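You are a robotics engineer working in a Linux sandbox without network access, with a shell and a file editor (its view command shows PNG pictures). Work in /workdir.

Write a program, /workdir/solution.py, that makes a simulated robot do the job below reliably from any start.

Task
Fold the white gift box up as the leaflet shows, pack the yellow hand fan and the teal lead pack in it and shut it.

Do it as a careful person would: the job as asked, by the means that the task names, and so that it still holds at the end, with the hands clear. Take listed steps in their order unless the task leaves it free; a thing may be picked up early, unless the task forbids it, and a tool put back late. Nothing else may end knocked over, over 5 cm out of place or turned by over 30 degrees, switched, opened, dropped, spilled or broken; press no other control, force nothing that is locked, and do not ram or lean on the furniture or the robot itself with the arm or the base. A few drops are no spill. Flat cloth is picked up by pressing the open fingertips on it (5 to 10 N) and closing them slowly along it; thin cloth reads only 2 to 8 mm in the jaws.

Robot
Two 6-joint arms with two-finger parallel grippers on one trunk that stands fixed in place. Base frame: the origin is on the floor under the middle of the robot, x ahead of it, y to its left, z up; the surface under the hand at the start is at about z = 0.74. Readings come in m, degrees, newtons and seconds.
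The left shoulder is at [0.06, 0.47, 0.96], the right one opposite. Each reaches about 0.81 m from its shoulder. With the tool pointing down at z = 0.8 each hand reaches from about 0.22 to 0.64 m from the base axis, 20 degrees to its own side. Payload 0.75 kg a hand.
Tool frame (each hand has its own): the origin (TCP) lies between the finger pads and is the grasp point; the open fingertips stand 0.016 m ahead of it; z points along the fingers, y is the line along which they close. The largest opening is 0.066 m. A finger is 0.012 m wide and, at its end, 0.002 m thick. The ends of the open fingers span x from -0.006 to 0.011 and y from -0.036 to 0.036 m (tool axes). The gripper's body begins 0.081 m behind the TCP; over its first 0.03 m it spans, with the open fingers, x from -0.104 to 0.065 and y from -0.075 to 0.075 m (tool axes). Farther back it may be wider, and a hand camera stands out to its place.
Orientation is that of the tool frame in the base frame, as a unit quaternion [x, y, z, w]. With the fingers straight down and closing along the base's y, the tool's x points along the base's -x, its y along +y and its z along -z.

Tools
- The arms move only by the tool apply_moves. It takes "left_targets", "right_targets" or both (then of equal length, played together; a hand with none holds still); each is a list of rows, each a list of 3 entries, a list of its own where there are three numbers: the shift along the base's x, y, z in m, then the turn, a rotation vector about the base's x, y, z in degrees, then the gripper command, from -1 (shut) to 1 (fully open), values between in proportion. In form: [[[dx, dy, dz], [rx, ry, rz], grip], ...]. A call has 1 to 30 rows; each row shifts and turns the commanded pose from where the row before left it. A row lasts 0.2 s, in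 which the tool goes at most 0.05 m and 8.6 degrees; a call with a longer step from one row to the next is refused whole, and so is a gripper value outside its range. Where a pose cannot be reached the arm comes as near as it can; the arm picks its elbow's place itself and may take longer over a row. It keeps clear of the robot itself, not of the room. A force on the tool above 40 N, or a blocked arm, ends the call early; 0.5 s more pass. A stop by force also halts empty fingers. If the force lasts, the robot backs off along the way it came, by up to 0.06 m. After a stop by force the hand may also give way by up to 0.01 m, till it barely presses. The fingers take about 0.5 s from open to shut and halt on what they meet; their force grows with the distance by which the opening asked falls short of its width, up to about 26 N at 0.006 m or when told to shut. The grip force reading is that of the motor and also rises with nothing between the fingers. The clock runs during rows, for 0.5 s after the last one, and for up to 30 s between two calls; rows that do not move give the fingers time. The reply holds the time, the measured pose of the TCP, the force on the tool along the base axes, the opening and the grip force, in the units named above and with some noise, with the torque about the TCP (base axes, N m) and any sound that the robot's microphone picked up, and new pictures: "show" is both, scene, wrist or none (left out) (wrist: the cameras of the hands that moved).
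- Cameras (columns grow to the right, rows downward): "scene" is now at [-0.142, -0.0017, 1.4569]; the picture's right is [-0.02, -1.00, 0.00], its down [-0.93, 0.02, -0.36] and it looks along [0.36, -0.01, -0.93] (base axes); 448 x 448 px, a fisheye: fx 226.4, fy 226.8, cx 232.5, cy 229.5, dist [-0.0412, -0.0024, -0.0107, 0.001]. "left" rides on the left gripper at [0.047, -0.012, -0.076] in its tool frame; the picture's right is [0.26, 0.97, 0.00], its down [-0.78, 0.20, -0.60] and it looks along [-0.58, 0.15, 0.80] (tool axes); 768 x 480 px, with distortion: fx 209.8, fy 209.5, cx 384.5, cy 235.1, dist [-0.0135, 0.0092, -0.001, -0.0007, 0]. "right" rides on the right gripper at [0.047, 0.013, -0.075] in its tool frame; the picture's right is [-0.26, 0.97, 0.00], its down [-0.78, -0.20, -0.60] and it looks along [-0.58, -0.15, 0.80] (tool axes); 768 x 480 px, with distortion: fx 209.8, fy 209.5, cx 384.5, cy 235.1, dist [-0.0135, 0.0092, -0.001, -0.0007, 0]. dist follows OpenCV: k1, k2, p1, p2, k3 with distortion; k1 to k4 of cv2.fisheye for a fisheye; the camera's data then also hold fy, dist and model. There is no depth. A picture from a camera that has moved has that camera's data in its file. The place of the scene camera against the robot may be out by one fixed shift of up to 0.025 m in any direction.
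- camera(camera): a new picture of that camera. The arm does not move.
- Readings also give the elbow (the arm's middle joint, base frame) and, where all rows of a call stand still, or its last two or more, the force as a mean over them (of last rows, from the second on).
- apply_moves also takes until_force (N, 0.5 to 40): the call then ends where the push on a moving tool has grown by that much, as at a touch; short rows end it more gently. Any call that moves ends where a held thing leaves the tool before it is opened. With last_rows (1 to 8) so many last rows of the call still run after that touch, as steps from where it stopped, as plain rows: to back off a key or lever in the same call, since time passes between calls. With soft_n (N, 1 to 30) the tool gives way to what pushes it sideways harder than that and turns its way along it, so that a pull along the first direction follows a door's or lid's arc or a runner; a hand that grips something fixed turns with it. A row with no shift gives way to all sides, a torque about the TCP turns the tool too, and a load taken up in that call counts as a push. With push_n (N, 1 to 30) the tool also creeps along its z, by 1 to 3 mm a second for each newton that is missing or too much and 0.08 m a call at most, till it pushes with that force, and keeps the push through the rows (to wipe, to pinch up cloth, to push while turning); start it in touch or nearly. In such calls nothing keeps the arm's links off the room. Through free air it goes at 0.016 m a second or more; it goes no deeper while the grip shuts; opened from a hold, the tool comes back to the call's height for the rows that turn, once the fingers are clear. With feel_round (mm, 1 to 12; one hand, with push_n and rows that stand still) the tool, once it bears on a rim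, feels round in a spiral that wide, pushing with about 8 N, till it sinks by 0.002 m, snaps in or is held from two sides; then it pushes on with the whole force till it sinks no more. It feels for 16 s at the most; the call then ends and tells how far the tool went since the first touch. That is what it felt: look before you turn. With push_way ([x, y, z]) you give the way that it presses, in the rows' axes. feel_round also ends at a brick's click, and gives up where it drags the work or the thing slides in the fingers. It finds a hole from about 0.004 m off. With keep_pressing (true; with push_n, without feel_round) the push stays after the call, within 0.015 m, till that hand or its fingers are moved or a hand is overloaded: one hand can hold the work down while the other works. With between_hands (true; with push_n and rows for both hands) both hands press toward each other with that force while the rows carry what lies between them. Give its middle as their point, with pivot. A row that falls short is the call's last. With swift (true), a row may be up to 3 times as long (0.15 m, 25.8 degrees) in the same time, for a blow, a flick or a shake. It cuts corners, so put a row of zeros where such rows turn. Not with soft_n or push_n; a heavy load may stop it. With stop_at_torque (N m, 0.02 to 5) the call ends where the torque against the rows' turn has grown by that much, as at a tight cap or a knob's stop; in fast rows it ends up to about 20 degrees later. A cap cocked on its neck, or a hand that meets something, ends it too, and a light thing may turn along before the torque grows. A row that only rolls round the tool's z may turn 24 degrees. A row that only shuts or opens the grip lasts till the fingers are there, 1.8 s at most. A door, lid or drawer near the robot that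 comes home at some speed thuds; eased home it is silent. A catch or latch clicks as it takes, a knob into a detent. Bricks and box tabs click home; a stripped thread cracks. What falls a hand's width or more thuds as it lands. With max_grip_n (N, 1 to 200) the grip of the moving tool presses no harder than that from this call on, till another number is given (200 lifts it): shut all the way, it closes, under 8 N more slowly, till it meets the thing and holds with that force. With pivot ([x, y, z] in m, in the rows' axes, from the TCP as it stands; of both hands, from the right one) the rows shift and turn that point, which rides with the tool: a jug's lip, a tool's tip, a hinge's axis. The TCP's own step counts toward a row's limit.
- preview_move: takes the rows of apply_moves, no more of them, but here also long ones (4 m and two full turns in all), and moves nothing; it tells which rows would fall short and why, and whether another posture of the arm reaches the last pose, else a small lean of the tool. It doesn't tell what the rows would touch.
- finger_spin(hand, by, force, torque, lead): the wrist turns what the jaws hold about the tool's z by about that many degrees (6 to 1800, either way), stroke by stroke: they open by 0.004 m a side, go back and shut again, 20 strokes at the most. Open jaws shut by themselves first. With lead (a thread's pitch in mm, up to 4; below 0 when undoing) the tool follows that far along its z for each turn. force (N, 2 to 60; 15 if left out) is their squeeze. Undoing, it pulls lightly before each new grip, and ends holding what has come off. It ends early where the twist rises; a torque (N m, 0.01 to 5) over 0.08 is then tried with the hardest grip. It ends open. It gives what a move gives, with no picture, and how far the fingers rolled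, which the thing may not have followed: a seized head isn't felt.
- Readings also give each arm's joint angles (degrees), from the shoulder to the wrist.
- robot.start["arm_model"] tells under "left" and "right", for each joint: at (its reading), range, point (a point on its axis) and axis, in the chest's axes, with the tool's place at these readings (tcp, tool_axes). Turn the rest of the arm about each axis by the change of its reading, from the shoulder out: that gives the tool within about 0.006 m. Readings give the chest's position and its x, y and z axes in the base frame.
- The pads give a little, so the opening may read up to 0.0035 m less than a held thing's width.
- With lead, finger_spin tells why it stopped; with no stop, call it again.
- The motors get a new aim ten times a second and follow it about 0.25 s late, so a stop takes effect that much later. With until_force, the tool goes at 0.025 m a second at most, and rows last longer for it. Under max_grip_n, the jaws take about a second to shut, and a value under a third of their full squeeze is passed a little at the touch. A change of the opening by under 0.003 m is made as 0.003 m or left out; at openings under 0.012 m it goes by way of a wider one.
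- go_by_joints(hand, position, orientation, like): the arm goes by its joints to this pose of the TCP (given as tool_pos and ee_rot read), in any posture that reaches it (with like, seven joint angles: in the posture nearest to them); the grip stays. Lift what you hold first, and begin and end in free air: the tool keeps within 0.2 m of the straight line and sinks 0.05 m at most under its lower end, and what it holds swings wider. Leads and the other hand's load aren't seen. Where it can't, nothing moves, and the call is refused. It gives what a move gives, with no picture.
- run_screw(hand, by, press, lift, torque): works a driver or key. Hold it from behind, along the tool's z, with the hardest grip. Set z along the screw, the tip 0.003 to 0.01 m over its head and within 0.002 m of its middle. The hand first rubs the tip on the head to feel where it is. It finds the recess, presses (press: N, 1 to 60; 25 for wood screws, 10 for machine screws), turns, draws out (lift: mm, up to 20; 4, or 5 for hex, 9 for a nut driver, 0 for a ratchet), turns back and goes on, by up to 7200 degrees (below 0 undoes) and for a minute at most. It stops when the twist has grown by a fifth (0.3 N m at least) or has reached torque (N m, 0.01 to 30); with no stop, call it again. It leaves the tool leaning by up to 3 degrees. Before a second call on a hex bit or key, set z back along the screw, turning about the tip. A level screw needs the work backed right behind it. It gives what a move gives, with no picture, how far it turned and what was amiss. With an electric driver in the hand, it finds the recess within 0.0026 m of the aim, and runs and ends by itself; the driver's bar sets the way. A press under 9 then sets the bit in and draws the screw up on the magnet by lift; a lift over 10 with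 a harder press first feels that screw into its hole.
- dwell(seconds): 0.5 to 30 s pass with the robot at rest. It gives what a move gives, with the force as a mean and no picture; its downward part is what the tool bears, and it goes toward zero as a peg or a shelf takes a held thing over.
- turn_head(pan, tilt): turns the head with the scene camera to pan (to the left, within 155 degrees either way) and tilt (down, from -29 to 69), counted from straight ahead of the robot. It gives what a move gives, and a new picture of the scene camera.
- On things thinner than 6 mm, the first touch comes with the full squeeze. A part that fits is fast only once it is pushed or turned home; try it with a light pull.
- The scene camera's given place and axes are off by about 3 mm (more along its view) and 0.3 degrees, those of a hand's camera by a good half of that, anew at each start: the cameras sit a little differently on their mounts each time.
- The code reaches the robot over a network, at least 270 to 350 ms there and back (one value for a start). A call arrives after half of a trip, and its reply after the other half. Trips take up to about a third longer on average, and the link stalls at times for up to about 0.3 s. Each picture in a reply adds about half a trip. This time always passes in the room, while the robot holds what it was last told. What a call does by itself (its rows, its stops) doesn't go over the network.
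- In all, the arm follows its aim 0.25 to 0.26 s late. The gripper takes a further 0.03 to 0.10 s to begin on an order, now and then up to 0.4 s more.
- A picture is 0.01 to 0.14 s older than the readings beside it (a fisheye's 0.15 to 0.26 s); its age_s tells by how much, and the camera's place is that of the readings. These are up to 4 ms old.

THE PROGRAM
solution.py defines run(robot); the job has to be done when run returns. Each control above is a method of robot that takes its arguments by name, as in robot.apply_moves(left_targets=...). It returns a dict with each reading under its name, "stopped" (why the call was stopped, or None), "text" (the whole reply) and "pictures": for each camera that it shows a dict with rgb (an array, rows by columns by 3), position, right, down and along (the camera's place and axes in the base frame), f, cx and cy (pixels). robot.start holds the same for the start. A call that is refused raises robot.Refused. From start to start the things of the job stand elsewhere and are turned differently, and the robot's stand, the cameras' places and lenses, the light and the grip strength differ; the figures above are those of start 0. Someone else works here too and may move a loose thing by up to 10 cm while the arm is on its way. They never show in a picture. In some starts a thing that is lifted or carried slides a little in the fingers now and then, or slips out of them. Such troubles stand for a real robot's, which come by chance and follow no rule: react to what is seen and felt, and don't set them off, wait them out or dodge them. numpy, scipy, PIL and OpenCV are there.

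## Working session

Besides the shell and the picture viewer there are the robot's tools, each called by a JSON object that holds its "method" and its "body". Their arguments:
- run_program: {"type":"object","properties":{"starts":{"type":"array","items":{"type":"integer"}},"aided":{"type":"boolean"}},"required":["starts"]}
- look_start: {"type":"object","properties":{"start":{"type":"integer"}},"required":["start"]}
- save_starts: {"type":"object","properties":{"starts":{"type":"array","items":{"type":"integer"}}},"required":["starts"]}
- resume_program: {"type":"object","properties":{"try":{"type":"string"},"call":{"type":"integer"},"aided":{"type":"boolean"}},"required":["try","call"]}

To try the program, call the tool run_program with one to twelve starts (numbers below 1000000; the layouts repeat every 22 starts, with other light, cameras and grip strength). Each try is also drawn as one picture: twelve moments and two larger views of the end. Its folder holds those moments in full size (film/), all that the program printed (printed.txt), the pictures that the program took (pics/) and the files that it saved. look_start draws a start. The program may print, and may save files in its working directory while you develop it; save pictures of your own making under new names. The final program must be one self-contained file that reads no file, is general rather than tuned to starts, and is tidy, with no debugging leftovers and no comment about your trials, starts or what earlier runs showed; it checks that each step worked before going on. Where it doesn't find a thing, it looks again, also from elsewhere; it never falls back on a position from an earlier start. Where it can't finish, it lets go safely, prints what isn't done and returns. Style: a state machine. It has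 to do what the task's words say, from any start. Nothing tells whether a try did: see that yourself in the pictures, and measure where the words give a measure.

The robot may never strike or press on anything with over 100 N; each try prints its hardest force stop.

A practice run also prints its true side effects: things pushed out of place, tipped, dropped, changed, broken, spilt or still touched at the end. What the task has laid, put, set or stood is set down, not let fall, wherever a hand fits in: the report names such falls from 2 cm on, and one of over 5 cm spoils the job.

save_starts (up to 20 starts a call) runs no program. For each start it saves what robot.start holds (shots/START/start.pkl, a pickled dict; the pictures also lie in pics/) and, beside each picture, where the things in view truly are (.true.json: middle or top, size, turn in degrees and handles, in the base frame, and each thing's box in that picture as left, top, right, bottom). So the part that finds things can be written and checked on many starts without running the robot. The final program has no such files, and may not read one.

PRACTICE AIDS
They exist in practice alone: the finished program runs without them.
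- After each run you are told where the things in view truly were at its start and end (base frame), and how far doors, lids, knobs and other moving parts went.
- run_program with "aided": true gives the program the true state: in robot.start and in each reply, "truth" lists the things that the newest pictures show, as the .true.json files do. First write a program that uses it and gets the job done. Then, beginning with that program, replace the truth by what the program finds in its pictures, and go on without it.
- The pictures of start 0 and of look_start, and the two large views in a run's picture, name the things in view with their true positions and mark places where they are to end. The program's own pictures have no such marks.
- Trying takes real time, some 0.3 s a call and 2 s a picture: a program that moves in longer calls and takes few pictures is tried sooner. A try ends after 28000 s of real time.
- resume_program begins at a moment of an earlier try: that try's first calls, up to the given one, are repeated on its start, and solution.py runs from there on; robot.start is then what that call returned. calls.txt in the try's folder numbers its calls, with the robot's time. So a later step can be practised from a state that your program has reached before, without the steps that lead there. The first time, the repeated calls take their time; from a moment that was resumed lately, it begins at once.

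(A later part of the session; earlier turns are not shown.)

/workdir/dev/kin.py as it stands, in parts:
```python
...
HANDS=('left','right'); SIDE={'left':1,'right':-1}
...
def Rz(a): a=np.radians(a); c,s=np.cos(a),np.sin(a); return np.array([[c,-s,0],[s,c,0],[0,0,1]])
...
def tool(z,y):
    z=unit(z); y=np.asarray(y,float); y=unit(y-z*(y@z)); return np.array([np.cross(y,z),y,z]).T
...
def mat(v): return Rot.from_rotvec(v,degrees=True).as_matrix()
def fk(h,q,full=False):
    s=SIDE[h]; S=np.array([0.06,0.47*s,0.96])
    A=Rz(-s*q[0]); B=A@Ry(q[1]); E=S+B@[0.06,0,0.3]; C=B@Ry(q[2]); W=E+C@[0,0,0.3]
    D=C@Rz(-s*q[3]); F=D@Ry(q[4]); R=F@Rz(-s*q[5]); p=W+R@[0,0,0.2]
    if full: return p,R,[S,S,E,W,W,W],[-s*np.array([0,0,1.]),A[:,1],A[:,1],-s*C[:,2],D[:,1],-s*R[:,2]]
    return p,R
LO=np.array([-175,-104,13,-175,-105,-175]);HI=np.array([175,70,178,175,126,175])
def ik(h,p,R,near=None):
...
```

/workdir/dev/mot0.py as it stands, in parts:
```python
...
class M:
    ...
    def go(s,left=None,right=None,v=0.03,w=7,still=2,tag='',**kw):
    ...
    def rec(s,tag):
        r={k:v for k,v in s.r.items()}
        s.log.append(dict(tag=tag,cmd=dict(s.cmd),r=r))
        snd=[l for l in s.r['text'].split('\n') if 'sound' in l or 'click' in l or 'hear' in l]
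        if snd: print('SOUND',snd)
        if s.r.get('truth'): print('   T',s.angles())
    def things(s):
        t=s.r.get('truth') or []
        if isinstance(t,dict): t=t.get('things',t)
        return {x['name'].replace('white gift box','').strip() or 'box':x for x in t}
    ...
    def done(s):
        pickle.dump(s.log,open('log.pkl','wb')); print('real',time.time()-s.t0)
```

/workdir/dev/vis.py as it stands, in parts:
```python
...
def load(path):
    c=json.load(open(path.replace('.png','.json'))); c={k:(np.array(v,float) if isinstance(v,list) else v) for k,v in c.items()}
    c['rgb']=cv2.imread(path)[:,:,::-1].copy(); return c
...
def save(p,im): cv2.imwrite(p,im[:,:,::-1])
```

```bash
cd /workdir; head -22 runs/004_start13/printed.txt | cut -c1-220; ls runs/004_start13; cat > dev/an1.py <<'E'
import pickle,sys
from kin import *
np.set_printoptions(precision=1,suppress=True,linewidth=200)
L=pickle.load(open(sys.argv[1],'rb'))
prev={}
for l in L:
    for h in HANDS:
        q=np.array(l['r'][h+'_joint angles'])[[0,1,3,4,5,6]]; qc=ik(h,*l['cmd'][h],near=q)
        if h in prev and np.abs(qc-prev[h]).max()>0.01: print(h,'dq',qc-prev[h],'err',q-qc,l['r'][h+'_ft_force'])
        prev[h]=qc
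E
cd dev; python3 an1.py ../runs/004_start13/log.pkl; cd ..; python3 -c "
from PIL import Image
import glob
fs=sorted(glob.glob('runs/004_start13/pics/*left.png'))
W=Image.new('RGB',(768*2,480))
for i,f in enumerate([fs[3],sorted(glob.glob('runs/004_start13/pics/*right.png'))[-1]]):
    W.paste(Image.open(f).rotate(180),((i%2)*768,(i//2)*480))
W.save('v.png')
"
```

```text
 l t 3.1 p [330.4 253.8 868.4] err [-1.6  0.8  8.4] [-0.9 -0.3 -0.1] F [ 0. -1.  3.] w 0.0 q [ 38   8 118   1  52  38]
 r t 3.1 p [332.2 -79.5 865.5] err [ 0.2 -2.5  5.5] [ 0.2 -0.5 -0.3] F [2. 1. 3.] w 0.0 q [51 23 98 14 46 42]
   T (([0.332, -0.047, 0.741], -90.0, 0), {})
[{'name': 'white gift box', 'centre': [0.332, -0.047, 0.741], 'size': [0.236, 0.107, 0.002], 'yaw': -90.0, 'tilt': 0, 'foot_top_z': [0.74, 0.742]}]
 l t 5.5 p [331.  254.  788.9] err [-1.   1.   8.9] [-1.  -0.5 -0.2] F [ 2. -2.  4.] w 0.0 q [ 38  19 122   1  38  37]
 r t 5.5 p [332.  -79.4 786. ] err [ 0.  -2.4  6. ] [ 0.3 -0.6 -0.2] F [1. 2. 3.] w 0.0 q [ 51  32 101  18  34  37]
   T (([0.332, -0.047, 0.741], -90.0, 0), {})
 l t 7.6 p [331.4 253.8 773.7] err [-0.6  0.8  8.7] [-1.  -0.5 -0.1] F [ 2. -1.  2.] w 0.0 q [ 38  22 122   1  35  37]
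 r t 7.6 p [331.6 -79.5 769.9] err [-0.4 -2.5  4.9] [ 0.3 -0.5 -0.3] F [1. 0. 3.] w 0.0 q [ 51  34 101  19  32  36]
   T (([0.332, -0.047, 0.741], -90.0, 0), {})
 l t 9.1 p [331.1 253.7 768.1] err [-0.9  0.7  8.1] [-1.  -0.3 -0.1] F [ 1. -2.  4.] w 0.0 q [ 38  23 122   1  34  37]
 r t 9.1 p [331.1 -79.9 764.1] err [-0.9 -2.9  4.1] [ 0.2 -0.4 -0.3] F [ 1. -0.  3.] w 0.0 q [ 51  35 101  20  32  35]
   T (([0.332, -0.047, 0.741], -90.0, 0), {})
 l t 10.5 p [331.2 254.1 763.8] err [-0.8  1.1  8.8] [-1.  -0.5 -0.1] F [ 1. -2.  4.] w 0.0 q [ 38  24 122   1  33  37]
 r t 10.5 p [331.2 -79.7 760.1] err [-0.8 -2.7  5.1] [ 0.3 -0.6 -0.2] F [ 0. -0.  4.] w 0.0 q [ 51  35 102  20  31  35]
   T (([0.332, -0.047, 0.741], -90.0, 0), {})
 l t 12.0 p [330.7 254.3 758.8] err [-1.3  1.3  8.8] [-1.  -0.3 -0.1] F [ 1. -1.  3.] w 0.0 q [ 38  24 122   1  32  37]
 r t 12.0 p [331.6 -79.2 759.6] err [-0.4 -2.2  9.6] [ 0.5 -0.6 -0.2] F [-2. -6. 14.] w 0.0 q [ 51  36 102  20  31  34]
   T (([0.332, -0.047, 0.741], -90.0, 0), {})
 l t 13.4 p [330.8 254.3 756.7] err [-1.2  1.3 11.7] [-1.  -0.3 -0.2] F [-2.  2. 16.] w 0.0 q [ 38  25 122   1  32  37]
 r t 13.4 p [331.8 -79.1 759.4] err [-0.2 -2.1 14.4] [ 0.7 -0.7 -0.2] F [ -6. -12.  22.] w 0.0 q [ 51  36 102  21  31  34]
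   T (([0.332, -0.047, 0.741], -90.0, 0), {})
calls.txt
film
film.png
log.pkl
pics
printed.txt
solution.py
left dq [  0.   11.2   3.2   0.  -14.4   0. ] err [-0.4 -1.9  0.9  0.9  0.  -1.3] [1.8, -2.4, 3.6]
right dq [  0.    9.2   2.6   3.9 -11.3  -5.2] err [-0.1 -1.1  1.  -0.2 -0.5  0.1] [1.0, 1.6, 3.2]
left dq [ 0.   2.4  0.1  0.  -2.5  0. ] err [-0.4 -1.8  0.9  1.  -0.1 -1.3] [1.6, -1.3, 2.5]
right dq [ 0.   2.   0.   1.  -1.9 -1.2] err [-0.1 -1.1  1.  -0.1 -0.6  0.2] [1.0, 0.4, 3.0]
left dq [ 0.   0.8  0.   0.  -0.8 -0. ] err [-0.4 -1.7  1.   1.  -0.1 -1.3] [1.3, -1.6, 3.6]
right dq [ 0.   0.7 -0.   0.3 -0.6 -0.4] err [-0.1 -0.9  1.  -0.  -0.5  0.1] [0.7, -0.4, 2.8]
left dq [ 0.   0.8 -0.   0.  -0.8  0. ] err [-0.4 -1.9  1.   1.  -0.1 -1.4] [1.0, -1.8, 3.6]
right dq [ 0.   0.7 -0.   0.4 -0.6 -0.4] err [-0.1 -1.1  1.2 -0.1 -0.5  0. ] [0.2, -0.3, 4.4]
left dq [ 0.   0.8 -0.   0.  -0.8  0. ] err [-0.4 -1.9  1.1  1.1 -0.1 -1.4] [1.1, -1.2, 2.9]
right dq [ 0.   0.7 -0.   0.4 -0.6 -0.4] err [-0.1 -1.7  1.2 -0.1 -0.2  0.1] [-2.4, -6.1, 13.9]
left dq [ 0.   0.8 -0.   0.  -0.8  0. ] err [-0.4 -2.4  1.1  1.1  0.4 -1.5] [-2.3, 1.9, 16.2]
right dq [ 0.   0.7 -0.1  0.4 -0.6 -0.4] err [-0.1 -2.4  1.3 -0.2  0.2  0.3] [-5.7, -11.7, 22.4]
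left dq [ 1.9  1.  -2.2  0.   1.2  1.9] err [-2.  -3.1  2.5  0.2  0.7 -2.4] [-10.9, 24.3, 28.1]
left dq [-1.9 -3.   2.3 -0.1  1.2 -2.2] err [-0.1  0.   0.   0.1 -0.  -0.1] [0.9, 0.0, 2.3]
left dq [ 1.   0.7 -1.5 -0.8  1.8  1.7] err [ 0.   0.1 -0.1 -0.1 -0.   0. ] [3.1, -1.7, 5.9]
left dq [ 0.6  0.4 -0.9 -0.2  0.9  0.6] err [ 0.1  0.1 -0.1 -0.  -0.1  0. ] [0.8, -2.0, 6.7]
left dq [ 3.   2.  -3.5  1.1 -0.4  2.6] err [-0.7 -0.9  0.7 -0.3  0.2 -0.5] [-6.1, 10.1, 11.2]
left dq [ 0.2 -1.4 -0.3  0.   1.7  0.2] err [ 0.1  0.5  0.5 -0.1 -0.7  0.3] [-3.0, 3.4, -2.0]
left dq [ 0.6 -1.1 -0.9  0.   2.   0.6] err [ 0.1  1.6  0.7 -0.1 -0.9  0.2] [-1.5, 2.0, -5.1]
left dq [ 1.1 -1.2 -1.9  0.   3.2  1.1] err [ 0.   1.7  0.6 -0.1 -0.9  0.2] [-1.0, 0.3, -5.6]
left dq [ 2.5 -0.2 -5.   0.   5.2  2.5] err [-0.   1.6  0.5 -0.2 -0.8  0.2] [-1.2, 1.3, -5.0]
```

View /workdir/v.png

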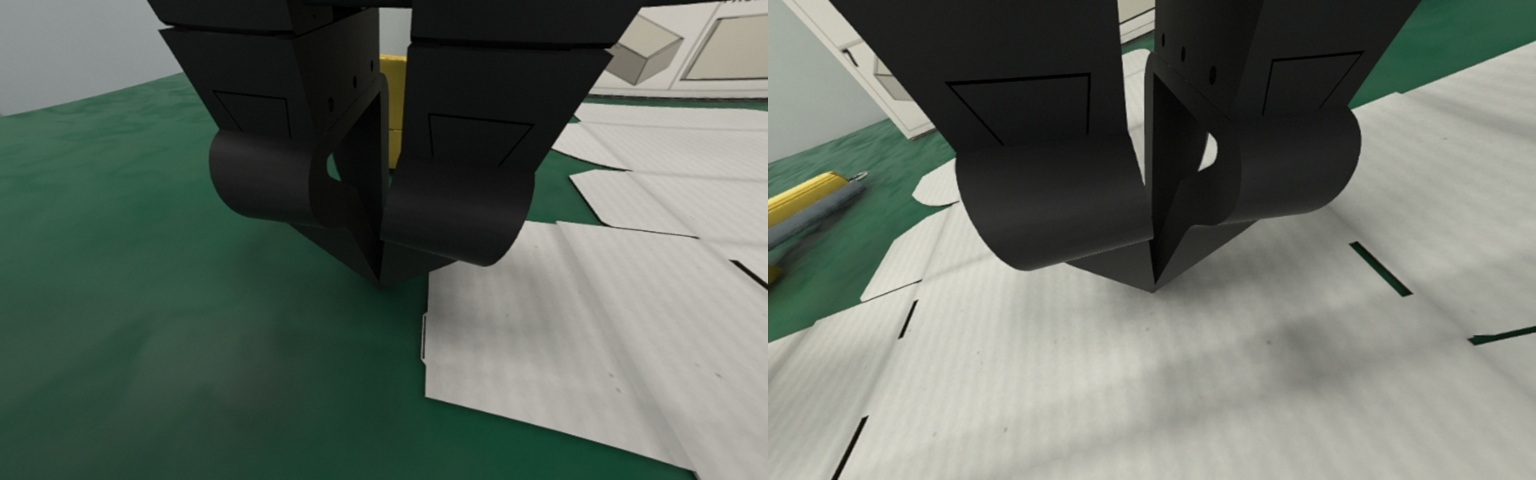

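```bash
cd /workdir; cat > dev/e2.py <<'E'
def run(robot):
    m=M(robot)
    try: body(m)
    finally: m.done()
def body(m):
    c=np.array([0.332,-0.047,0.74])
    D=tool([0,0,-1],[0,1,0])
    Rr=tool([0,0.3,-1],[0,1,0])
    m.go(left=(c+[0,0.29,0.12],D,-1),right=(c+[0,-0.03,0.12],Rr,-1),still=0)
    m.go(left=(c+[0,0.29,0.02],D,-1),right=(c+[0,-0.03,0.02],Rr,-1),still=0)
    m.go(right=(c+[0,-0.03,0.007],Rr,-1),v=0.005)
    Z=[0,0,0]
    def raw(rows,**kw):
        m.r=m.robot.apply_moves(left_targets=[[a,Z,-1] for a in rows],**kw); m.rec('')
        print([l for l in m.r['text'].split('\n') if not l.startswith(('right_','chest','head','left_j','left_el','left_w','left_g','left j','left_mo','left_ee'))])
    raw([Z]*8,push_n=2)
    raw([[0,-0.002,0]]*14,push_n=2,show='wrist')
    raw([[0,-0.001,0.003]]*10,show='wrist')
    raw([[0,-0.002,0.003]]*10,show='wrist')
E
./mk kin.py mot0.py e2.py
```

```text
(no output)
```

{"method": "run_program", "body": {"starts": [13], "aided": true}}

```text
start 13: the program ran to its end; ended at 19 s after 7 calls; force stops 0; side effects: gift box is still touched; picture: runs/005_start13/film.png
truly, at the start (base frame, m): white gift box middle [0.332, -0.047, 0.741], turned -90.0 degrees; yellow hand fan middle [0.507, 0.245, 0.774], turned -12.0 degrees; white gift box inside top [0.336, -0.047, 0.742], turned -90.0 degrees; teal lead pack middle [0.48, -0.331, 0.751], turned 77.0 degrees; white gift box right outer wall middle [0.332, -0.203, 0.741], turned to -0.0 degrees (shut 90.0, open 0.0); white gift box right wall top middle [0.332, -0.243, 0.741], turned to 0.0 degrees (shut 90.0, open 0.0); white gift box right inner wall middle [0.332, -0.282, 0.741], turned to 0.0 degrees (shut 90.0, open 0.0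); white gift box right back ear middle [0.421, -0.187, 0.741], turned to 0.0 degrees (shut 90.0, open 0.0); white gift box left front ear middle [0.242, 0.093, 0.741], turned to -0.0 degrees (shut 90.0, open 0.0); white gift box left outer wall middle [0.332, 0.109, 0.741], turned to -0.0 degrees (shut 90.0, open 0.0); white gift box right front ear middle [0.242, -0.187, 0.741], turned to -0.0 degrees (shut 90.0, open 0.0); white gift box left wall top middle [0.332, 0.149, 0.741], turned to 0.0 degrees (shut 90.0, open 0.0); white gift box front wall middle [0.241, -0.047, 0.741], turned to -0.0 degrees (shut 90.0, open 0.0); white gift box left inner wall middle [0.332, 0.188, 0.741], turned to 0.0 degrees (shut 90.0, open 0.0); white gift box right lid wing middle [0.512, -0.185, 0.741], turned to 0.0 degrees (shut 90.0, open 0.0); white gift box left back ear middle [0.421, 0.093, 0.741], turned to 0.0 degrees (shut 90.0, open 0.0)
truly, at the end (base frame, m): white gift box middle [0.332, -0.046, 0.741], turned -90.0 degrees; yellow hand fan middle [0.507, 0.245, 0.774], turned -12.0 degrees; white gift box inside top [0.336, -0.046, 0.742], turned -90.0 degrees; teal lead pack middle [0.48, -0.331, 0.751], turned 77.0 degrees; white gift box left inner wall middle [0.332, 0.189, 0.741], turned to 0.0 degrees (shut 90.0, open 0.0); white gift box left wall top middle [0.332, 0.15, 0.741], turned to -0.0 degrees (shut 90.0, open 0.0); white gift box left outer wall middle [0.332, 0.11, 0.741], turned to 0.0 degrees (shut 90.0, open 0.0); white gift box front wall middle [0.241, -0.046, 0.741], turned to 0.0 degrees (shut 90.0, open 0.0); white gift box back wall middle [0.423, -0.046, 0.741], turned to 0.0 degrees (shut 90.0, open 0.0); white gift box right outer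 wall middle [0.332, -0.202, 0.741], turned to 0.0 degrees (shut 90.0, open 0.0); white gift box left front ear middle [0.243, 0.093, 0.741], turned to 0.0 degrees (shut 90.0, open 0.0); white gift box right front ear middle [0.243, -0.186, 0.741], turned to 0.0 degrees (shut 90.0, open 0.0); white gift box right back ear middle [0.421, -0.186, 0.741], turned to 0.0 degrees (shut 90.0, open 0.0); white gift box left back ear middle [0.421, 0.093, 0.741], turned to 0.0 degrees (shut 90.0, open 0.0); white gift box right wall top middle [0.332, -0.242, 0.741], turned to -0.0 degrees (shut 90.0, open 0.0); white gift box lid middle [0.513, -0.046, 0.741], turned to -0.0 degrees (shut 90.0, open 0.0)
truly, parts that move: white gift box right outer wall turns from 90 (shut) to 0 (open) degrees: -0 at the start, -0 to -0 on the way, 0 at the end; white gift box right wall top turns from 90 (shut) to 0 (open) degrees: 0 at the start, 0 to 0 on the way, -0 at the end; white gift box right inner wall turns from 90 (shut) to 0 (open) degrees: 0 at the start, 0 to 0 on the way, 0 at the end; white gift box right back ear turns from 90 (shut) to 0 (open) degrees: 0 at the start, 0 to 0 on the way, 0 at the end; white gift box left front ear turns from 90 (shut) to 0 (open) degrees: -0 at the start, -0 to -0 on the way, 0 at the end; white gift box left outer wall turns from 90 (shut) to 0 (open) degrees: -0 at the start, -0 to -0 on the way, 0 at the end; white gift box right front ear turns from 90 (shut) to 0 (open) degrees: -0 at the start, -0 to -0 on the way, 0 at the end; white gift box left wall top turns from 90 (shut) to 0 (open) degrees: 0 at the start, 0 to 0 on the way, -0 at the end
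 l t 2.5 p [330.6 242.9 870.2] err [-1.4 -0.1 10.2] [-0.7 -0.5  0.1] F [ 0. -1.  3.] w 0.0 q [ 40   9 117   0  53  40]
 r t 2.5 p [331.8 -80.5 865.4] err [-0.2 -3.5  5.4] [-0.4 -0.6 -0.3] F [-1. -1.  2.] w 0.0 q [51 23 98 14 46 43]
   T (([0.332, -0.047, 0.741], -90.0, 0), {})
 l t 4.2 p [331.3 243.5 770.6] err [-0.7  0.5 10.6] [-0.7 -0.5  0.1] F [ 2. -2.  2.] w 0.0 q [ 40  23 120   0  35  39]
 r t 4.2 p [331.2 -78.9 767. ] err [-0.8 -1.9  7. ] [ 0.1 -0.6 -0.3] F [2. 0. 3.] w 0.0 q [ 51  34 101  19  32  36]
   T (([0.332, -0.047, 0.741], -90.0, 0), {})
 r t 6.0 p [331.2 -78.7 759.7] err [-0.8 -1.7 12.7] [ 0.3 -0.7 -0.1] F [-4. -8. 19.] w 0.0 q [ 51  36 101  20  31  35]
   T (([0.332, -0.047, 0.741], -90.0, 0), {})
   T (([0.332, -0.047, 0.741], -90.0, 0), {})
['time_s: 8.5', 'left_tool_pos: [0.3307, 0.2442, 0.7621]', 'left_ft_force: [0.3, -0.7, 3.4]', 'left_mean force: [0.29, -0.88, 3.34]']
   T (([0.332, -0.047, 0.741], -90.0, 0), {})
['time_s: 12.1', 'left_tool_pos: [0.3294, 0.2224, 0.7591]', 'left_ft_force: [-6.5, 9.2, 6.3]']
   T (([0.332, -0.046, 0.741], -90.0, 0), {})
['time_s: 15.2', 'left_tool_pos: [0.3239, 0.2143, 0.7741]', 'left_ft_force: [-1.6, 2.2, -5.5]']
   T (([0.332, -0.046, 0.741], -90.0, 0), {})
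['time_s: 18.2', 'left_tool_pos: [0.325, 0.193, 0.8032]', 'left_ft_force: [-0.9, 1.2, -5.5]']
real 24.441700220108032
```

```bash
cd /workdir; cat > dev/e3.py <<'E'
def run(robot):
    m=M(robot)
    try: body(m)
    finally: m.done()
def body(m):
    import builtins,io,contextlib
    rng=np.random.default_rng(1)
    c=np.array(m.things()['box']['centre'])
    with contextlib.redirect_stdout(io.StringIO()):
      for k in range(16):
        tg={}
        for h in HANDS:
            s=SIDE[h]
            while True:
                p=np.array([rng.uniform(0.30,0.46),s*rng.uniform(0.12,0.22),rng.uniform(0.86,0.94)])
                R=mat([-s*rng.uniform(-10,40),-rng.uniform(-15,25),0])@Rz(-s*rng.uniform(-10,90))@tool([0,0,-1],[0,1,0])
                q=ik(h,p,R,m.q(h))
                if q is not None and (q>LO+10).all() and (q<HI-10).all() and q[4]>20 and abs(q[3])<80: break
            tg[h]=(p,R,1)
        m.go(**tg,show='wrist',tag='big')
        for i in range(3):
            t2={}
            for h in HANDS:
                q=ik(h,*m.cmd[h],m.q(h))+rng.normal(0,1,6)*[1.5,2,2,3,3,3]
                t2[h]=(*fk(h,q),1)
            m.go(**t2,tag='small',still=int(rng.integers(0,3)))
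E
./mk kin.py mot0.py e3.py
```

```text
(no output)
```

{"method": "run_program", "body": {"starts": [13,7,15], "aided": true}}

```text
start 13: the program ran to its end; ended at 122 s after 64 calls; force stops 0; side effects: none; picture: runs/006_start13/film.png
truly, at the start (base frame, m): white gift box middle [0.332, -0.047, 0.741], turned -90.0 degrees; yellow hand fan middle [0.507, 0.245, 0.774], turned -12.0 degrees; white gift box inside top [0.336, -0.047, 0.742], turned -90.0 degrees; teal lead pack middle [0.48, -0.331, 0.751], turned 77.0 degrees; white gift box right outer wall middle [0.332, -0.203, 0.741], turned to -0.0 degrees (shut 90.0, open 0.0); white gift box right wall top middle [0.332, -0.243, 0.741], turned to 0.0 degrees (shut 90.0, open 0.0); white gift box right inner wall middle [0.332, -0.282, 0.741], turned to 0.0 degrees (shut 90.0, open 0.0); white gift box right back ear middle [0.421, -0.187, 0.741], turned to 0.0 degrees (shut 90.0, open 0.0); white gift box left front ear middle [0.242, 0.093, 0.741], turned to -0.0 degrees (shut 90.0, open 0.0); white gift box left outer wall middle [0.332, 0.109, 0.741], turned to -0.0 degrees (shut 90.0, open 0.0); white gift box right front ear middle [0.242, -0.187, 0.741], turned to -0.0 degrees (shut 90.0, open 0.0); white gift box left wall top middle [0.332, 0.149, 0.741], turned to 0.0 degrees (shut 90.0, open 0.0); white gift box front wall middle [0.241, -0.047, 0.741], turned to -0.0 degrees (shut 90.0, open 0.0); white gift box left inner wall middle [0.332, 0.188, 0.741], turned to 0.0 degrees (shut 90.0, open 0.0); white gift box right lid wing middle [0.512, -0.185, 0.741], turned to 0.0 degrees (shut 90.0, open 0.0); white gift box left back ear middle [0.421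, 0.093, 0.741], turned to 0.0 degrees (shut 90.0, open 0.0)
truly, at the end (base frame, m): white gift box middle [0.332, -0.047, 0.741], turned -90.0 degrees; yellow hand fan middle [0.507, 0.245, 0.774], turned -12.0 degrees; white gift box inside top [0.336, -0.047, 0.742], turned -90.0 degrees; teal lead pack middle [0.48, -0.331, 0.751], turned 77.0 degrees; white gift box right back ear middle [0.421, -0.187, 0.741], turned to 0.0 degrees (shut 90.0, open 0.0); white gift box right outer wall middle [0.332, -0.203, 0.741], turned to -0.0 degrees (shut 90.0, open 0.0); white gift box right wall top middle [0.332, -0.243, 0.741], turned to 0.0 degrees (shut 90.0, open 0.0); white gift box right inner wall middle [0.332, -0.282, 0.741], turned to 0.0 degrees (shut 90.0, open 0.0); white gift box right lid wing middle [0.512, -0.185, 0.741], turned to 0.0 degrees (shut 90.0, open 0.0); white gift box right front ear middle [0.242, -0.187, 0.741], turned to -0.0 degrees (shut 90.0, open 0.0); white gift box left back ear middle [0.421, 0.093, 0.741], turned to 0.0 degrees (shut 90.0, open 0.0); white gift box back wall middle [0.423, -0.047, 0.741], turned to -0.0 degrees (shut 90.0, open 0.0); white gift box left wall top middle [0.332, 0.149, 0.741], turned to 0.0 degrees (shut 90.0, open 0.0); white gift box left outer wall middle [0.332, 0.109, 0.741], turned to -0.0 degrees (shut 90.0, open 0.0); white gift box left lid wing middle [0.513, 0.091, 0.741], turned to 0.0 degrees (shut 90.0, open 0.0); white gift box left inner wall middle [0.332, 0.188, 0.741], turned to 0.0 degrees (shut 90.0, open 0.0)
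truly, parts that move: white gift box right outer wall turns from 90 (shut) to 0 (open) degrees: -0 at the start, -0 to -0 on the way, -0 at the end; white gift box right wall top turns from 90 (shut) to 0 (open) degrees: 0 at the start, 0 to 0 on the way, 0 at the end; white gift box right inner wall turns from 90 (shut) to 0 (open) degrees: 0 at the start, 0 to 0 on the way, 0 at the end; white gift box right back ear turns from 90 (shut) to 0 (open) degrees: 0 at the start, 0 to 0 on the way, 0 at the end; white gift box left front ear turns from 90 (shut) to 0 (open) degrees: -0 at the start, -0 to -0 on the way, -0 at the end; white gift box left outer wall turns from 90 (shut) to 0 (open) degrees: -0 at the start, -0 to -0 on the way, -0 at the end; white gift box right front ear turns from 90 (shut) to 0 (open) degrees: -0 at the start, -0 to -0 on the way, -0 at the end; white gift box left wall top turns from 90 (shut) to 0 (open) degrees: 0 at the start, 0 to 0 on the way, 0 at the end
real 145.42238903045654

start 7: the program ran to its end; ended at 120 s after 64 calls; force stops 0; side effects: none; picture: runs/006_start7/film.png
truly, at the start (base frame, m): white gift box middle [0.337, 0.009, 0.741], turned -99.0 degrees; yellow hand fan middle [0.54, 0.305, 0.774], turned -92.0 degrees; white gift box inside top [0.341, 0.009, 0.742], turned -99.0 degrees; teal lead pack middle [0.391, -0.346, 0.751], turned -88.0 degrees; white gift box left outer wall middle [0.361, 0.164, 0.741], turned to -0.0 degrees (shut 90.0, open 0.0); white gift box left front ear middle [0.27, 0.161, 0.741], turned to -0.0 degrees (shut 90.0, open 0.0); white gift box left wall top middle [0.367, 0.203, 0.741], turned to 0.0 degrees (shut 90.0, open 0.0); white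 gift box right front ear middle [0.227, -0.115, 0.741], turned to -0.0 degrees (shut 90.0, open 0.0); white gift box left inner wall middle [0.373, 0.242, 0.741], turned to 0.0 degrees (shut 90.0, open 0.0); white gift box right outer wall middle [0.313, -0.145, 0.741], turned to -0.0 degrees (shut 90.0, open 0.0); white gift box right wall top middle [0.307, -0.184, 0.741], turned to 0.0 degrees (shut 90.0, open 0.0); white gift box left back ear middle [0.446, 0.134, 0.741], turned to 0.0 degrees (shut 90.0, open 0.0); white gift box right inner wall middle [0.301, -0.223, 0.741], turned to 0.0 degrees (shut 90.0, open 0.0); white gift box front wall middle [0.247, 0.023, 0.741], turned to -0.0 degrees (shut 90.0, open 0.0); white gift box right back ear middle [0.404, -0.142, 0.741], turned to 0.0 degrees (shut 90.0, open 0.0); white gift box back wall middle [0.427, -0.005, 0.741], turned to -0.0 degrees (shut 90.0, open 0.0)
truly, at the end (base frame, m): white gift box middle [0.337, 0.009, 0.741], turned -99.0 degrees; yellow hand fan middle [0.54, 0.305, 0.774], turned -92.0 degrees; white gift box inside top [0.341, 0.009, 0.742], turned -99.0 degrees; teal lead pack middle [0.391, -0.346, 0.751], turned -88.0 degrees; white gift box right back ear middle [0.404, -0.142, 0.741], turned to 0.0 degrees (shut 90.0, open 0.0); white gift box right wall top middle [0.307, -0.184, 0.741], turned to 0.0 degrees (shut 90.0, open 0.0); white gift box right inner wall middle [0.301, -0.223, 0.741], turned to 0.0 degrees (shut 90.0, open 0.0); white gift box right outer wall middle [0.313, -0.145, 0.741], turned to -0.0 degrees (shut 90.0, open 0.0); white gift box right lid wing middle [0.495, -0.155, 0.741], turned to 0.0 degrees (shut 90.0, open 0.0); white gift box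 left back ear middle [0.446, 0.134, 0.741], turned to 0.0 degrees (shut 90.0, open 0.0); white gift box left outer wall middle [0.361, 0.164, 0.741], turned to -0.0 degrees (shut 90.0, open 0.0); white gift box left wall top middle [0.367, 0.203, 0.741], turned to 0.0 degrees (shut 90.0, open 0.0); white gift box right front ear middle [0.227, -0.115, 0.741], turned to -0.0 degrees (shut 90.0, open 0.0); white gift box left lid wing middle [0.537, 0.119, 0.741], turned to 0.0 degrees (shut 90.0, open 0.0); white gift box left inner wall middle [0.373, 0.242, 0.741], turned to 0.0 degrees (shut 90.0, open 0.0); white gift box back wall middle [0.427, -0.005, 0.741], turned to -0.0 degrees (shut 90.0, open 0.0)
truly, parts that move: white gift box left outer wall turns from 90 (shut) to 0 (open) degrees: -0 at the start, -0 to -0 on the way, -0 at the end; white gift box left front ear turns from 90 (shut) to 0 (open) degrees: -0 at the start, -0 to -0 on the way, -0 at the end; white gift box left wall top turns from 90 (shut) to 0 (open) degrees: 0 at the start, 0 to 0 on the way, 0 at the end; white gift box right front ear turns from 90 (shut) to 0 (open) degrees: -0 at the start, -0 to -0 on the way, -0 at the end; white gift box left inner wall turns from 90 (shut) to 0 (open) degrees: 0 at the start, 0 to 0 on the way, 0 at the end; white gift box right outer wall turns from 90 (shut) to 0 (open) degrees: -0 at the start, -0 to -0 on the way, -0 at the end; white gift box right wall top turns from 90 (shut) to 0 (open) degrees: 0 at the start, 0 to 0 on the way, 0 at the end; white gift box left back ear turns from 90 (shut) to 0 (open) degrees: 0 at the start, 0 to 0 on the way, 0 at the end
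real 141.72860884666443

start 15: the program ran to its end; ended at 123 s after 64 calls; force stops 0; side effects: none; picture: runs/006_start15/film.png
truly, at the start (base frame, m): white gift box middle [0.297, -0.046, 0.741], turned -88.0 degrees; yellow hand fan middle [0.504, 0.304, 0.774], turned -79.0 degrees; white gift box inside top [0.301, -0.046, 0.742], turned -88.0 degrees; teal lead pack middle [0.413, -0.484, 0.751], turned 146.0 degrees; white gift box left back ear middle [0.382, 0.097, 0.741], turned to 0.0 degrees (shut 90.0, open 0.0); white gift box left outer wall middle [0.292, 0.11, 0.741], turned to -0.0 degrees (shut 90.0, open 0.0); white gift box left wall top middle [0.291, 0.15, 0.741], turned to 0.0 degrees (shut 90.0, open 0.0); white gift box left inner wall middle [0.289, 0.189, 0.741], turned to 0.0 degrees (shut 90.0, open 0.0); white gift box back wall middle [0.388, -0.043, 0.741], turned to -0.0 degrees (shut 90.0, open 0.0); white gift box left lid wing middle [0.473, 0.098, 0.741], turned to 0.0 degrees (shut 90.0, open 0.0); white gift box left front ear middle [0.203, 0.091, 0.741], turned to -0.0 degrees (shut 90.0, open 0.0); white gift box lid middle [0.478, -0.04, 0.741], turned to -0.0 degrees (shut 90.0, open 0.0); white gift box right wall top middle [0.304, -0.242, 0.741], turned to 0.0 degrees (shut 90.0, open 0.0); white gift box right outer wall middle [0.302, -0.202, 0.741], turned to -0.0 degrees (shut 90.0, open 0.0); white gift box front wall middle [0.207, -0.049, 0.741], turned to -0.0 degrees (shut 90.0, open 0.0); white gift box right back ear middle [0.391, -0.183, 0.741], turned to 0.0 degrees (shut 90.0, open 0.0)
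truly, at the end (base frame, m): white gift box middle [0.297, -0.046, 0.741], turned -88.0 degrees; yellow hand fan middle [0.504, 0.304, 0.774], turned -79.0 degrees; white gift box inside top [0.301, -0.046, 0.742], turned -88.0 degrees; teal lead pack middle [0.413, -0.484, 0.751], turned 146.0 degrees; white gift box right back ear middle [0.391, -0.183, 0.741], turned to 0.0 degrees (shut 90.0, open 0.0); white gift box right outer wall middle [0.302, -0.202, 0.741], turned to -0.0 degrees (shut 90.0, open 0.0); white gift box right wall top middle [0.304, -0.242, 0.741], turned to 0.0 degrees (shut 90.0, open 0.0); white gift box right lid wing middle [0.483, -0.178, 0.741], turned to 0.0 degrees (shut 90.0, open 0.0); white gift box right inner wall middle [0.305, -0.281, 0.741], turned to 0.0 degrees (shut 90.0, open 0.0); white gift box back wall middle [0.388, -0.043, 0.741], turned to -0.0 degrees (shut 90.0, open 0.0); white gift box right front ear middle [0.213, -0.189, 0.741], turned to -0.0 degrees (shut 90.0, open 0.0); white gift box left back ear middle [0.382, 0.097, 0.741], turned to 0.0 degrees (shut 90.0, open 0.0); white gift box left lid wing middle [0.473, 0.098, 0.741], turned to 0.0 degrees (shut 90.0, open 0.0); white gift box lid middle [0.478, -0.04, 0.741], turned to -0.0 degrees (shut 90.0, open 0.0); white gift box left outer wall middle [0.292, 0.11, 0.741], turned to -0.0 degrees (shut 90.0, open 0.0); white gift box left wall top middle [0.291, 0.15, 0.741], turned to 0.0 degrees (shut 90.0, open 0.0)
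truly, parts that move: white gift box left back ear turns from 90 (shut) to 0 (open) degrees: 0 at the start, 0 to 0 on the way, 0 at the end; white gift box left outer wall turns from 90 (shut) to 0 (open) degrees: -0 at the start, -0 to -0 on the way, -0 at the end; white gift box left wall top turns from 90 (shut) to 0 (open) degrees: 0 at the start, 0 to 0 on the way, 0 at the end; white gift box left inner wall turns from 90 (shut) to 0 (open) degrees: 0 at the start, 0 to 0 on the way, 0 at the end; white gift box back wall turns from 90 (shut) to 0 (open) degrees: -0 at the start, -0 to -0 on the way, -0 at the end; white gift box left lid wing turns from 90 (shut) to 0 (open) degrees: 0 at the start, 0 to 0 on the way, 0 at the end; white gift box left front ear turns from 90 (shut) to 0 (open) degrees: -0 at the start, -0 to -0 on the way, -0 at the end; white gift box lid turns from 90 (shut) to 0 (open) degrees: -0 at the start, -0 to -0 on the way, -0 at the end
real 143.71440625190735
```

```bash
cd /workdir; ls runs
```

```text
003_start13
004_start13
005_start13
006_start13
006_start15
006_start7
```

```bash
cd /workdir/dev; cat > an2.py <<'E'
import pickle,sys
from kin import *
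np.set_printoptions(precision=2,suppress=True,linewidth=200)
def jac(h,q):
    p,R,P,A=fk(h,q,True); return np.array([np.r_[np.cross(a,p-o),a] for o,a in zip(P,A)]).T
def grav(h,q):
    p,R,P,A=fk(h,q,True); J=jac(h,q)
    pts=[(P[1]+P[2])/2,(P[2]+P[3])/2,P[3]+R[:,2]*0.08]; mm=[0.8,0.8,0.9]; upto=[2,3,6]
    t=np.zeros(6)
    for x,m,u in zip(pts,mm,upto):
        for j in range(u): t[j]+=A[j]@np.cross(x-P[j],[0,0,-9.8*m])
    return t
import cv2
img=np.full((6*150,6*250,3),255,np.uint8); col=0
for st in (13,7,15):
  L=pickle.load(open(f'../runs/006_start{st}/log.pkl','rb'))
  for h in HANDS:
    Q=np.array([np.array(l['r'][h+'_joint angles'])[[0,1,3,4,5,6]] for l in L]); C=np.array([ik(h,*l['cmd'][h],near=q) for l,q in zip(L,Q)])
    T=np.array([jac(h,q).T@np.r_[l['r'][h+'_ft_force'],l['r'][h+'_moment']] for l,q in zip(L,Q)])
    G=np.array([grav(h,q) for q in Q])
    E=Q-C; dQ=np.diff(Q,axis=0,prepend=Q[:1]); sm=np.array([l['tag']=='small' for l in L])
    out=[]
    for j in range(6):
        k=np.polyfit(E[:,j],T[:,j],1)
        ok=sm&(np.abs(dQ[:,j])>0.25); s=np.sign(dQ[ok,j])
        A=np.c_[-s,s*0+1,G[ok,j]-G[ok,j].mean(),-s*(np.abs(G[ok,j])-np.abs(G[ok,j]).mean())]; x=np.linalg.lstsq(A,E[ok,j],rcond=1e-3)[0]
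        print(st,h[0],j,'kp Nm/deg %.3f off %.2f'%tuple(k),'b,bias,g,bg',x,'res %.2f'%np.std(A@x-E[ok,j]),'G %.1f'%G[:,j].mean(),ok.sum())
        for a,b,c in zip(dQ[:,j],E[:,j],sm): cv2.circle(img,(int(col*250+125+np.clip(a,-6,6)*20),int(j*150+75-b*30)),2,(255,0,0) if c else (0,0,255),-1)
        cv2.line(img,(col*250+10,j*150+75),(col*250+240,j*150+75),(0,0,0))
    col+=1
cv2.imwrite('../v.png',img)
E
python3 an2.py
```

```text
13 l 0 kp Nm/deg 0.676 off 0.40 b,bias,g,bg [ 0.13 -0.44  0.    0.  ] res 0.19 G 0.0 33
13 l 1 kp Nm/deg 0.492 off 0.36 b,bias,g,bg [1.15 0.11 0.44 0.07] res 0.25 G 6.3 28
13 l 2 kp Nm/deg 1.699 off -0.33 b,bias,g,bg [ 0.31  0.44 -0.54  0.28] res 0.51 G 3.4 29
13 l 3 kp Nm/deg 0.102 off -0.14 b,bias,g,bg [0.19 0.99 2.73 0.16] res 0.55 G -0.2 46
13 l 4 kp Nm/deg 0.034 off 0.20 b,bias,g,bg [ 0.58  0.71 -3.15  4.58] res 0.74 G 0.1 45
13 l 5 kp Nm/deg -0.011 off -0.01 b,bias,g,bg [ 0.04 -0.91 -0.    0.  ] res 0.73 G 0.0 44
13 r 0 kp Nm/deg 0.140 off -0.00 b,bias,g,bg [ 0.17 -0.18  0.    0.  ] res 0.21 G 0.0 36
13 r 1 kp Nm/deg 0.510 off 0.33 b,bias,g,bg [1.11 0.23 0.22 0.15] res 0.22 G 6.8 30
13 r 2 kp Nm/deg 2.507 off -1.50 b,bias,g,bg [ 0.33  0.63  0.35 -0.05] res 0.35 G 3.4 40
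13 r 3 kp Nm/deg -0.012 off 0.01 b,bias,g,bg [ 0.24  0.55  1.61 -0.75] res 0.56 G -0.1 43
13 r 4 kp Nm/deg -0.301 off 0.06 b,bias,g,bg [ 0.25 -0.02 -0.76 -3.79] res 0.48 G -0.0 40
13 r 5 kp Nm/deg 0.007 off 0.00 b,bias,g,bg [ 0.23 -0.3   0.    0.  ] res 0.66 G -0.0 45
7 l 0 kp Nm/deg 0.296 off 0.20 b,bias,g,bg [ 0.14 -0.29  0.    0.  ] res 0.25 G 0.0 35
7 l 1 kp Nm/deg 0.490 off 0.30 b,bias,g,bg [1.19 0.32 0.32 0.07] res 0.35 G 6.3 27
7 l 2 kp Nm/deg 1.334 off -0.31 b,bias,g,bg [ 0.32  0.57 -0.17  0.08] res 0.67 G 3.4 30
7 l 3 kp Nm/deg 0.045 off -0.08 b,bias,g,bg [0.19 1.1  1.77 0.52] res 0.48 G -0.2 46
7 l 4 kp Nm/deg -0.047 off 0.24 b,bias,g,bg [ 0.32  0.37 -2.3   2.8 ] res 0.70 G 0.1 43
7 l 5 kp Nm/deg 0.009 off 0.01 b,bias,g,bg [ 0.   -0.94  0.   -0.  ] res 0.67 G 0.0 43
7 r 0 kp Nm/deg 0.309 off 0.11 b,bias,g,bg [ 0.1  -0.39  0.    0.  ] res 0.20 G 0.0 36
7 r 1 kp Nm/deg 0.431 off 0.27 b,bias,g,bg [1.18 0.47 0.24 0.2 ] res 0.36 G 6.8 29
7 r 2 kp Nm/deg 2.182 off -0.43 b,bias,g,bg [ 0.24  0.33  0.61 -0.31] res 0.46 G 3.4 41
7 r 3 kp Nm/deg -0.031 off 0.02 b,bias,g,bg [ 0.26  0.89  2.63 -0.44] res 0.66 G -0.1 45
7 r 4 kp Nm/deg -0.354 off 0.32 b,bias,g,bg [ 0.15  0.45  0.16 -3.26] res 0.63 G -0.0 39
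7 r 5 kp Nm/deg -0.011 off -0.01 b,bias,g,bg [ 0.2  -0.68  0.   -0.  ] res 0.76 G -0.0 45
15 l 0 kp Nm/deg 0.212 off 0.11 b,bias,g,bg [ 0.19 -0.29  0.    0.  ] res 0.25 G 0.0 31
15 l 1 kp Nm/deg 0.585 off 0.32 b,bias,g,bg [ 1.17  0.11  0.4  -0.01] res 0.26 G 6.3 29
15 l 2 kp Nm/deg 1.039 off 0.11 b,bias,g,bg [ 0.14 -0.02 -0.71 -0.03] res 0.59 G 3.4 34
15 l 3 kp Nm/deg -0.006 off -0.00 b,bias,g,bg [0.27 0.95 1.58 0.28] res 0.41 G -0.2 46
15 l 4 kp Nm/deg 0.098 off 0.03 b,bias,g,bg [ 0.5   0.7  -2.33  3.35] res 0.75 G 0.1 45
15 l 5 kp Nm/deg -0.015 off -0.01 b,bias,g,bg [-0.14 -0.73  0.    0.  ] res 0.62 G 0.0 41
15 r 0 kp Nm/deg 0.066 off 0.01 b,bias,g,bg [ 0.12 -0.17  0.    0.  ] res 0.20 G 0.0 36
15 r 1 kp Nm/deg 0.466 off 0.30 b,bias,g,bg [1.18 0.54 0.24 0.23] res 0.20 G 6.8 27
15 r 2 kp Nm/deg 2.747 off -0.62 b,bias,g,bg [0.33 0.31 0.67 0.14] res 0.34 G 3.4 41
15 r 3 kp Nm/deg -0.011 off 0.01 b,bias,g,bg [ 0.27  0.56  2.35 -0.53] res 0.53 G -0.1 43
15 r 4 kp Nm/deg -0.447 off 0.26 b,bias,g,bg [ 0.21  0.16 -0.58 -1.76] res 0.43 G -0.0 39
15 r 5 kp Nm/deg 0.001 off -0.01 b,bias,g,bg [ 0.24 -0.33 -0.    0.  ] res 0.68 G 0.0 46
```

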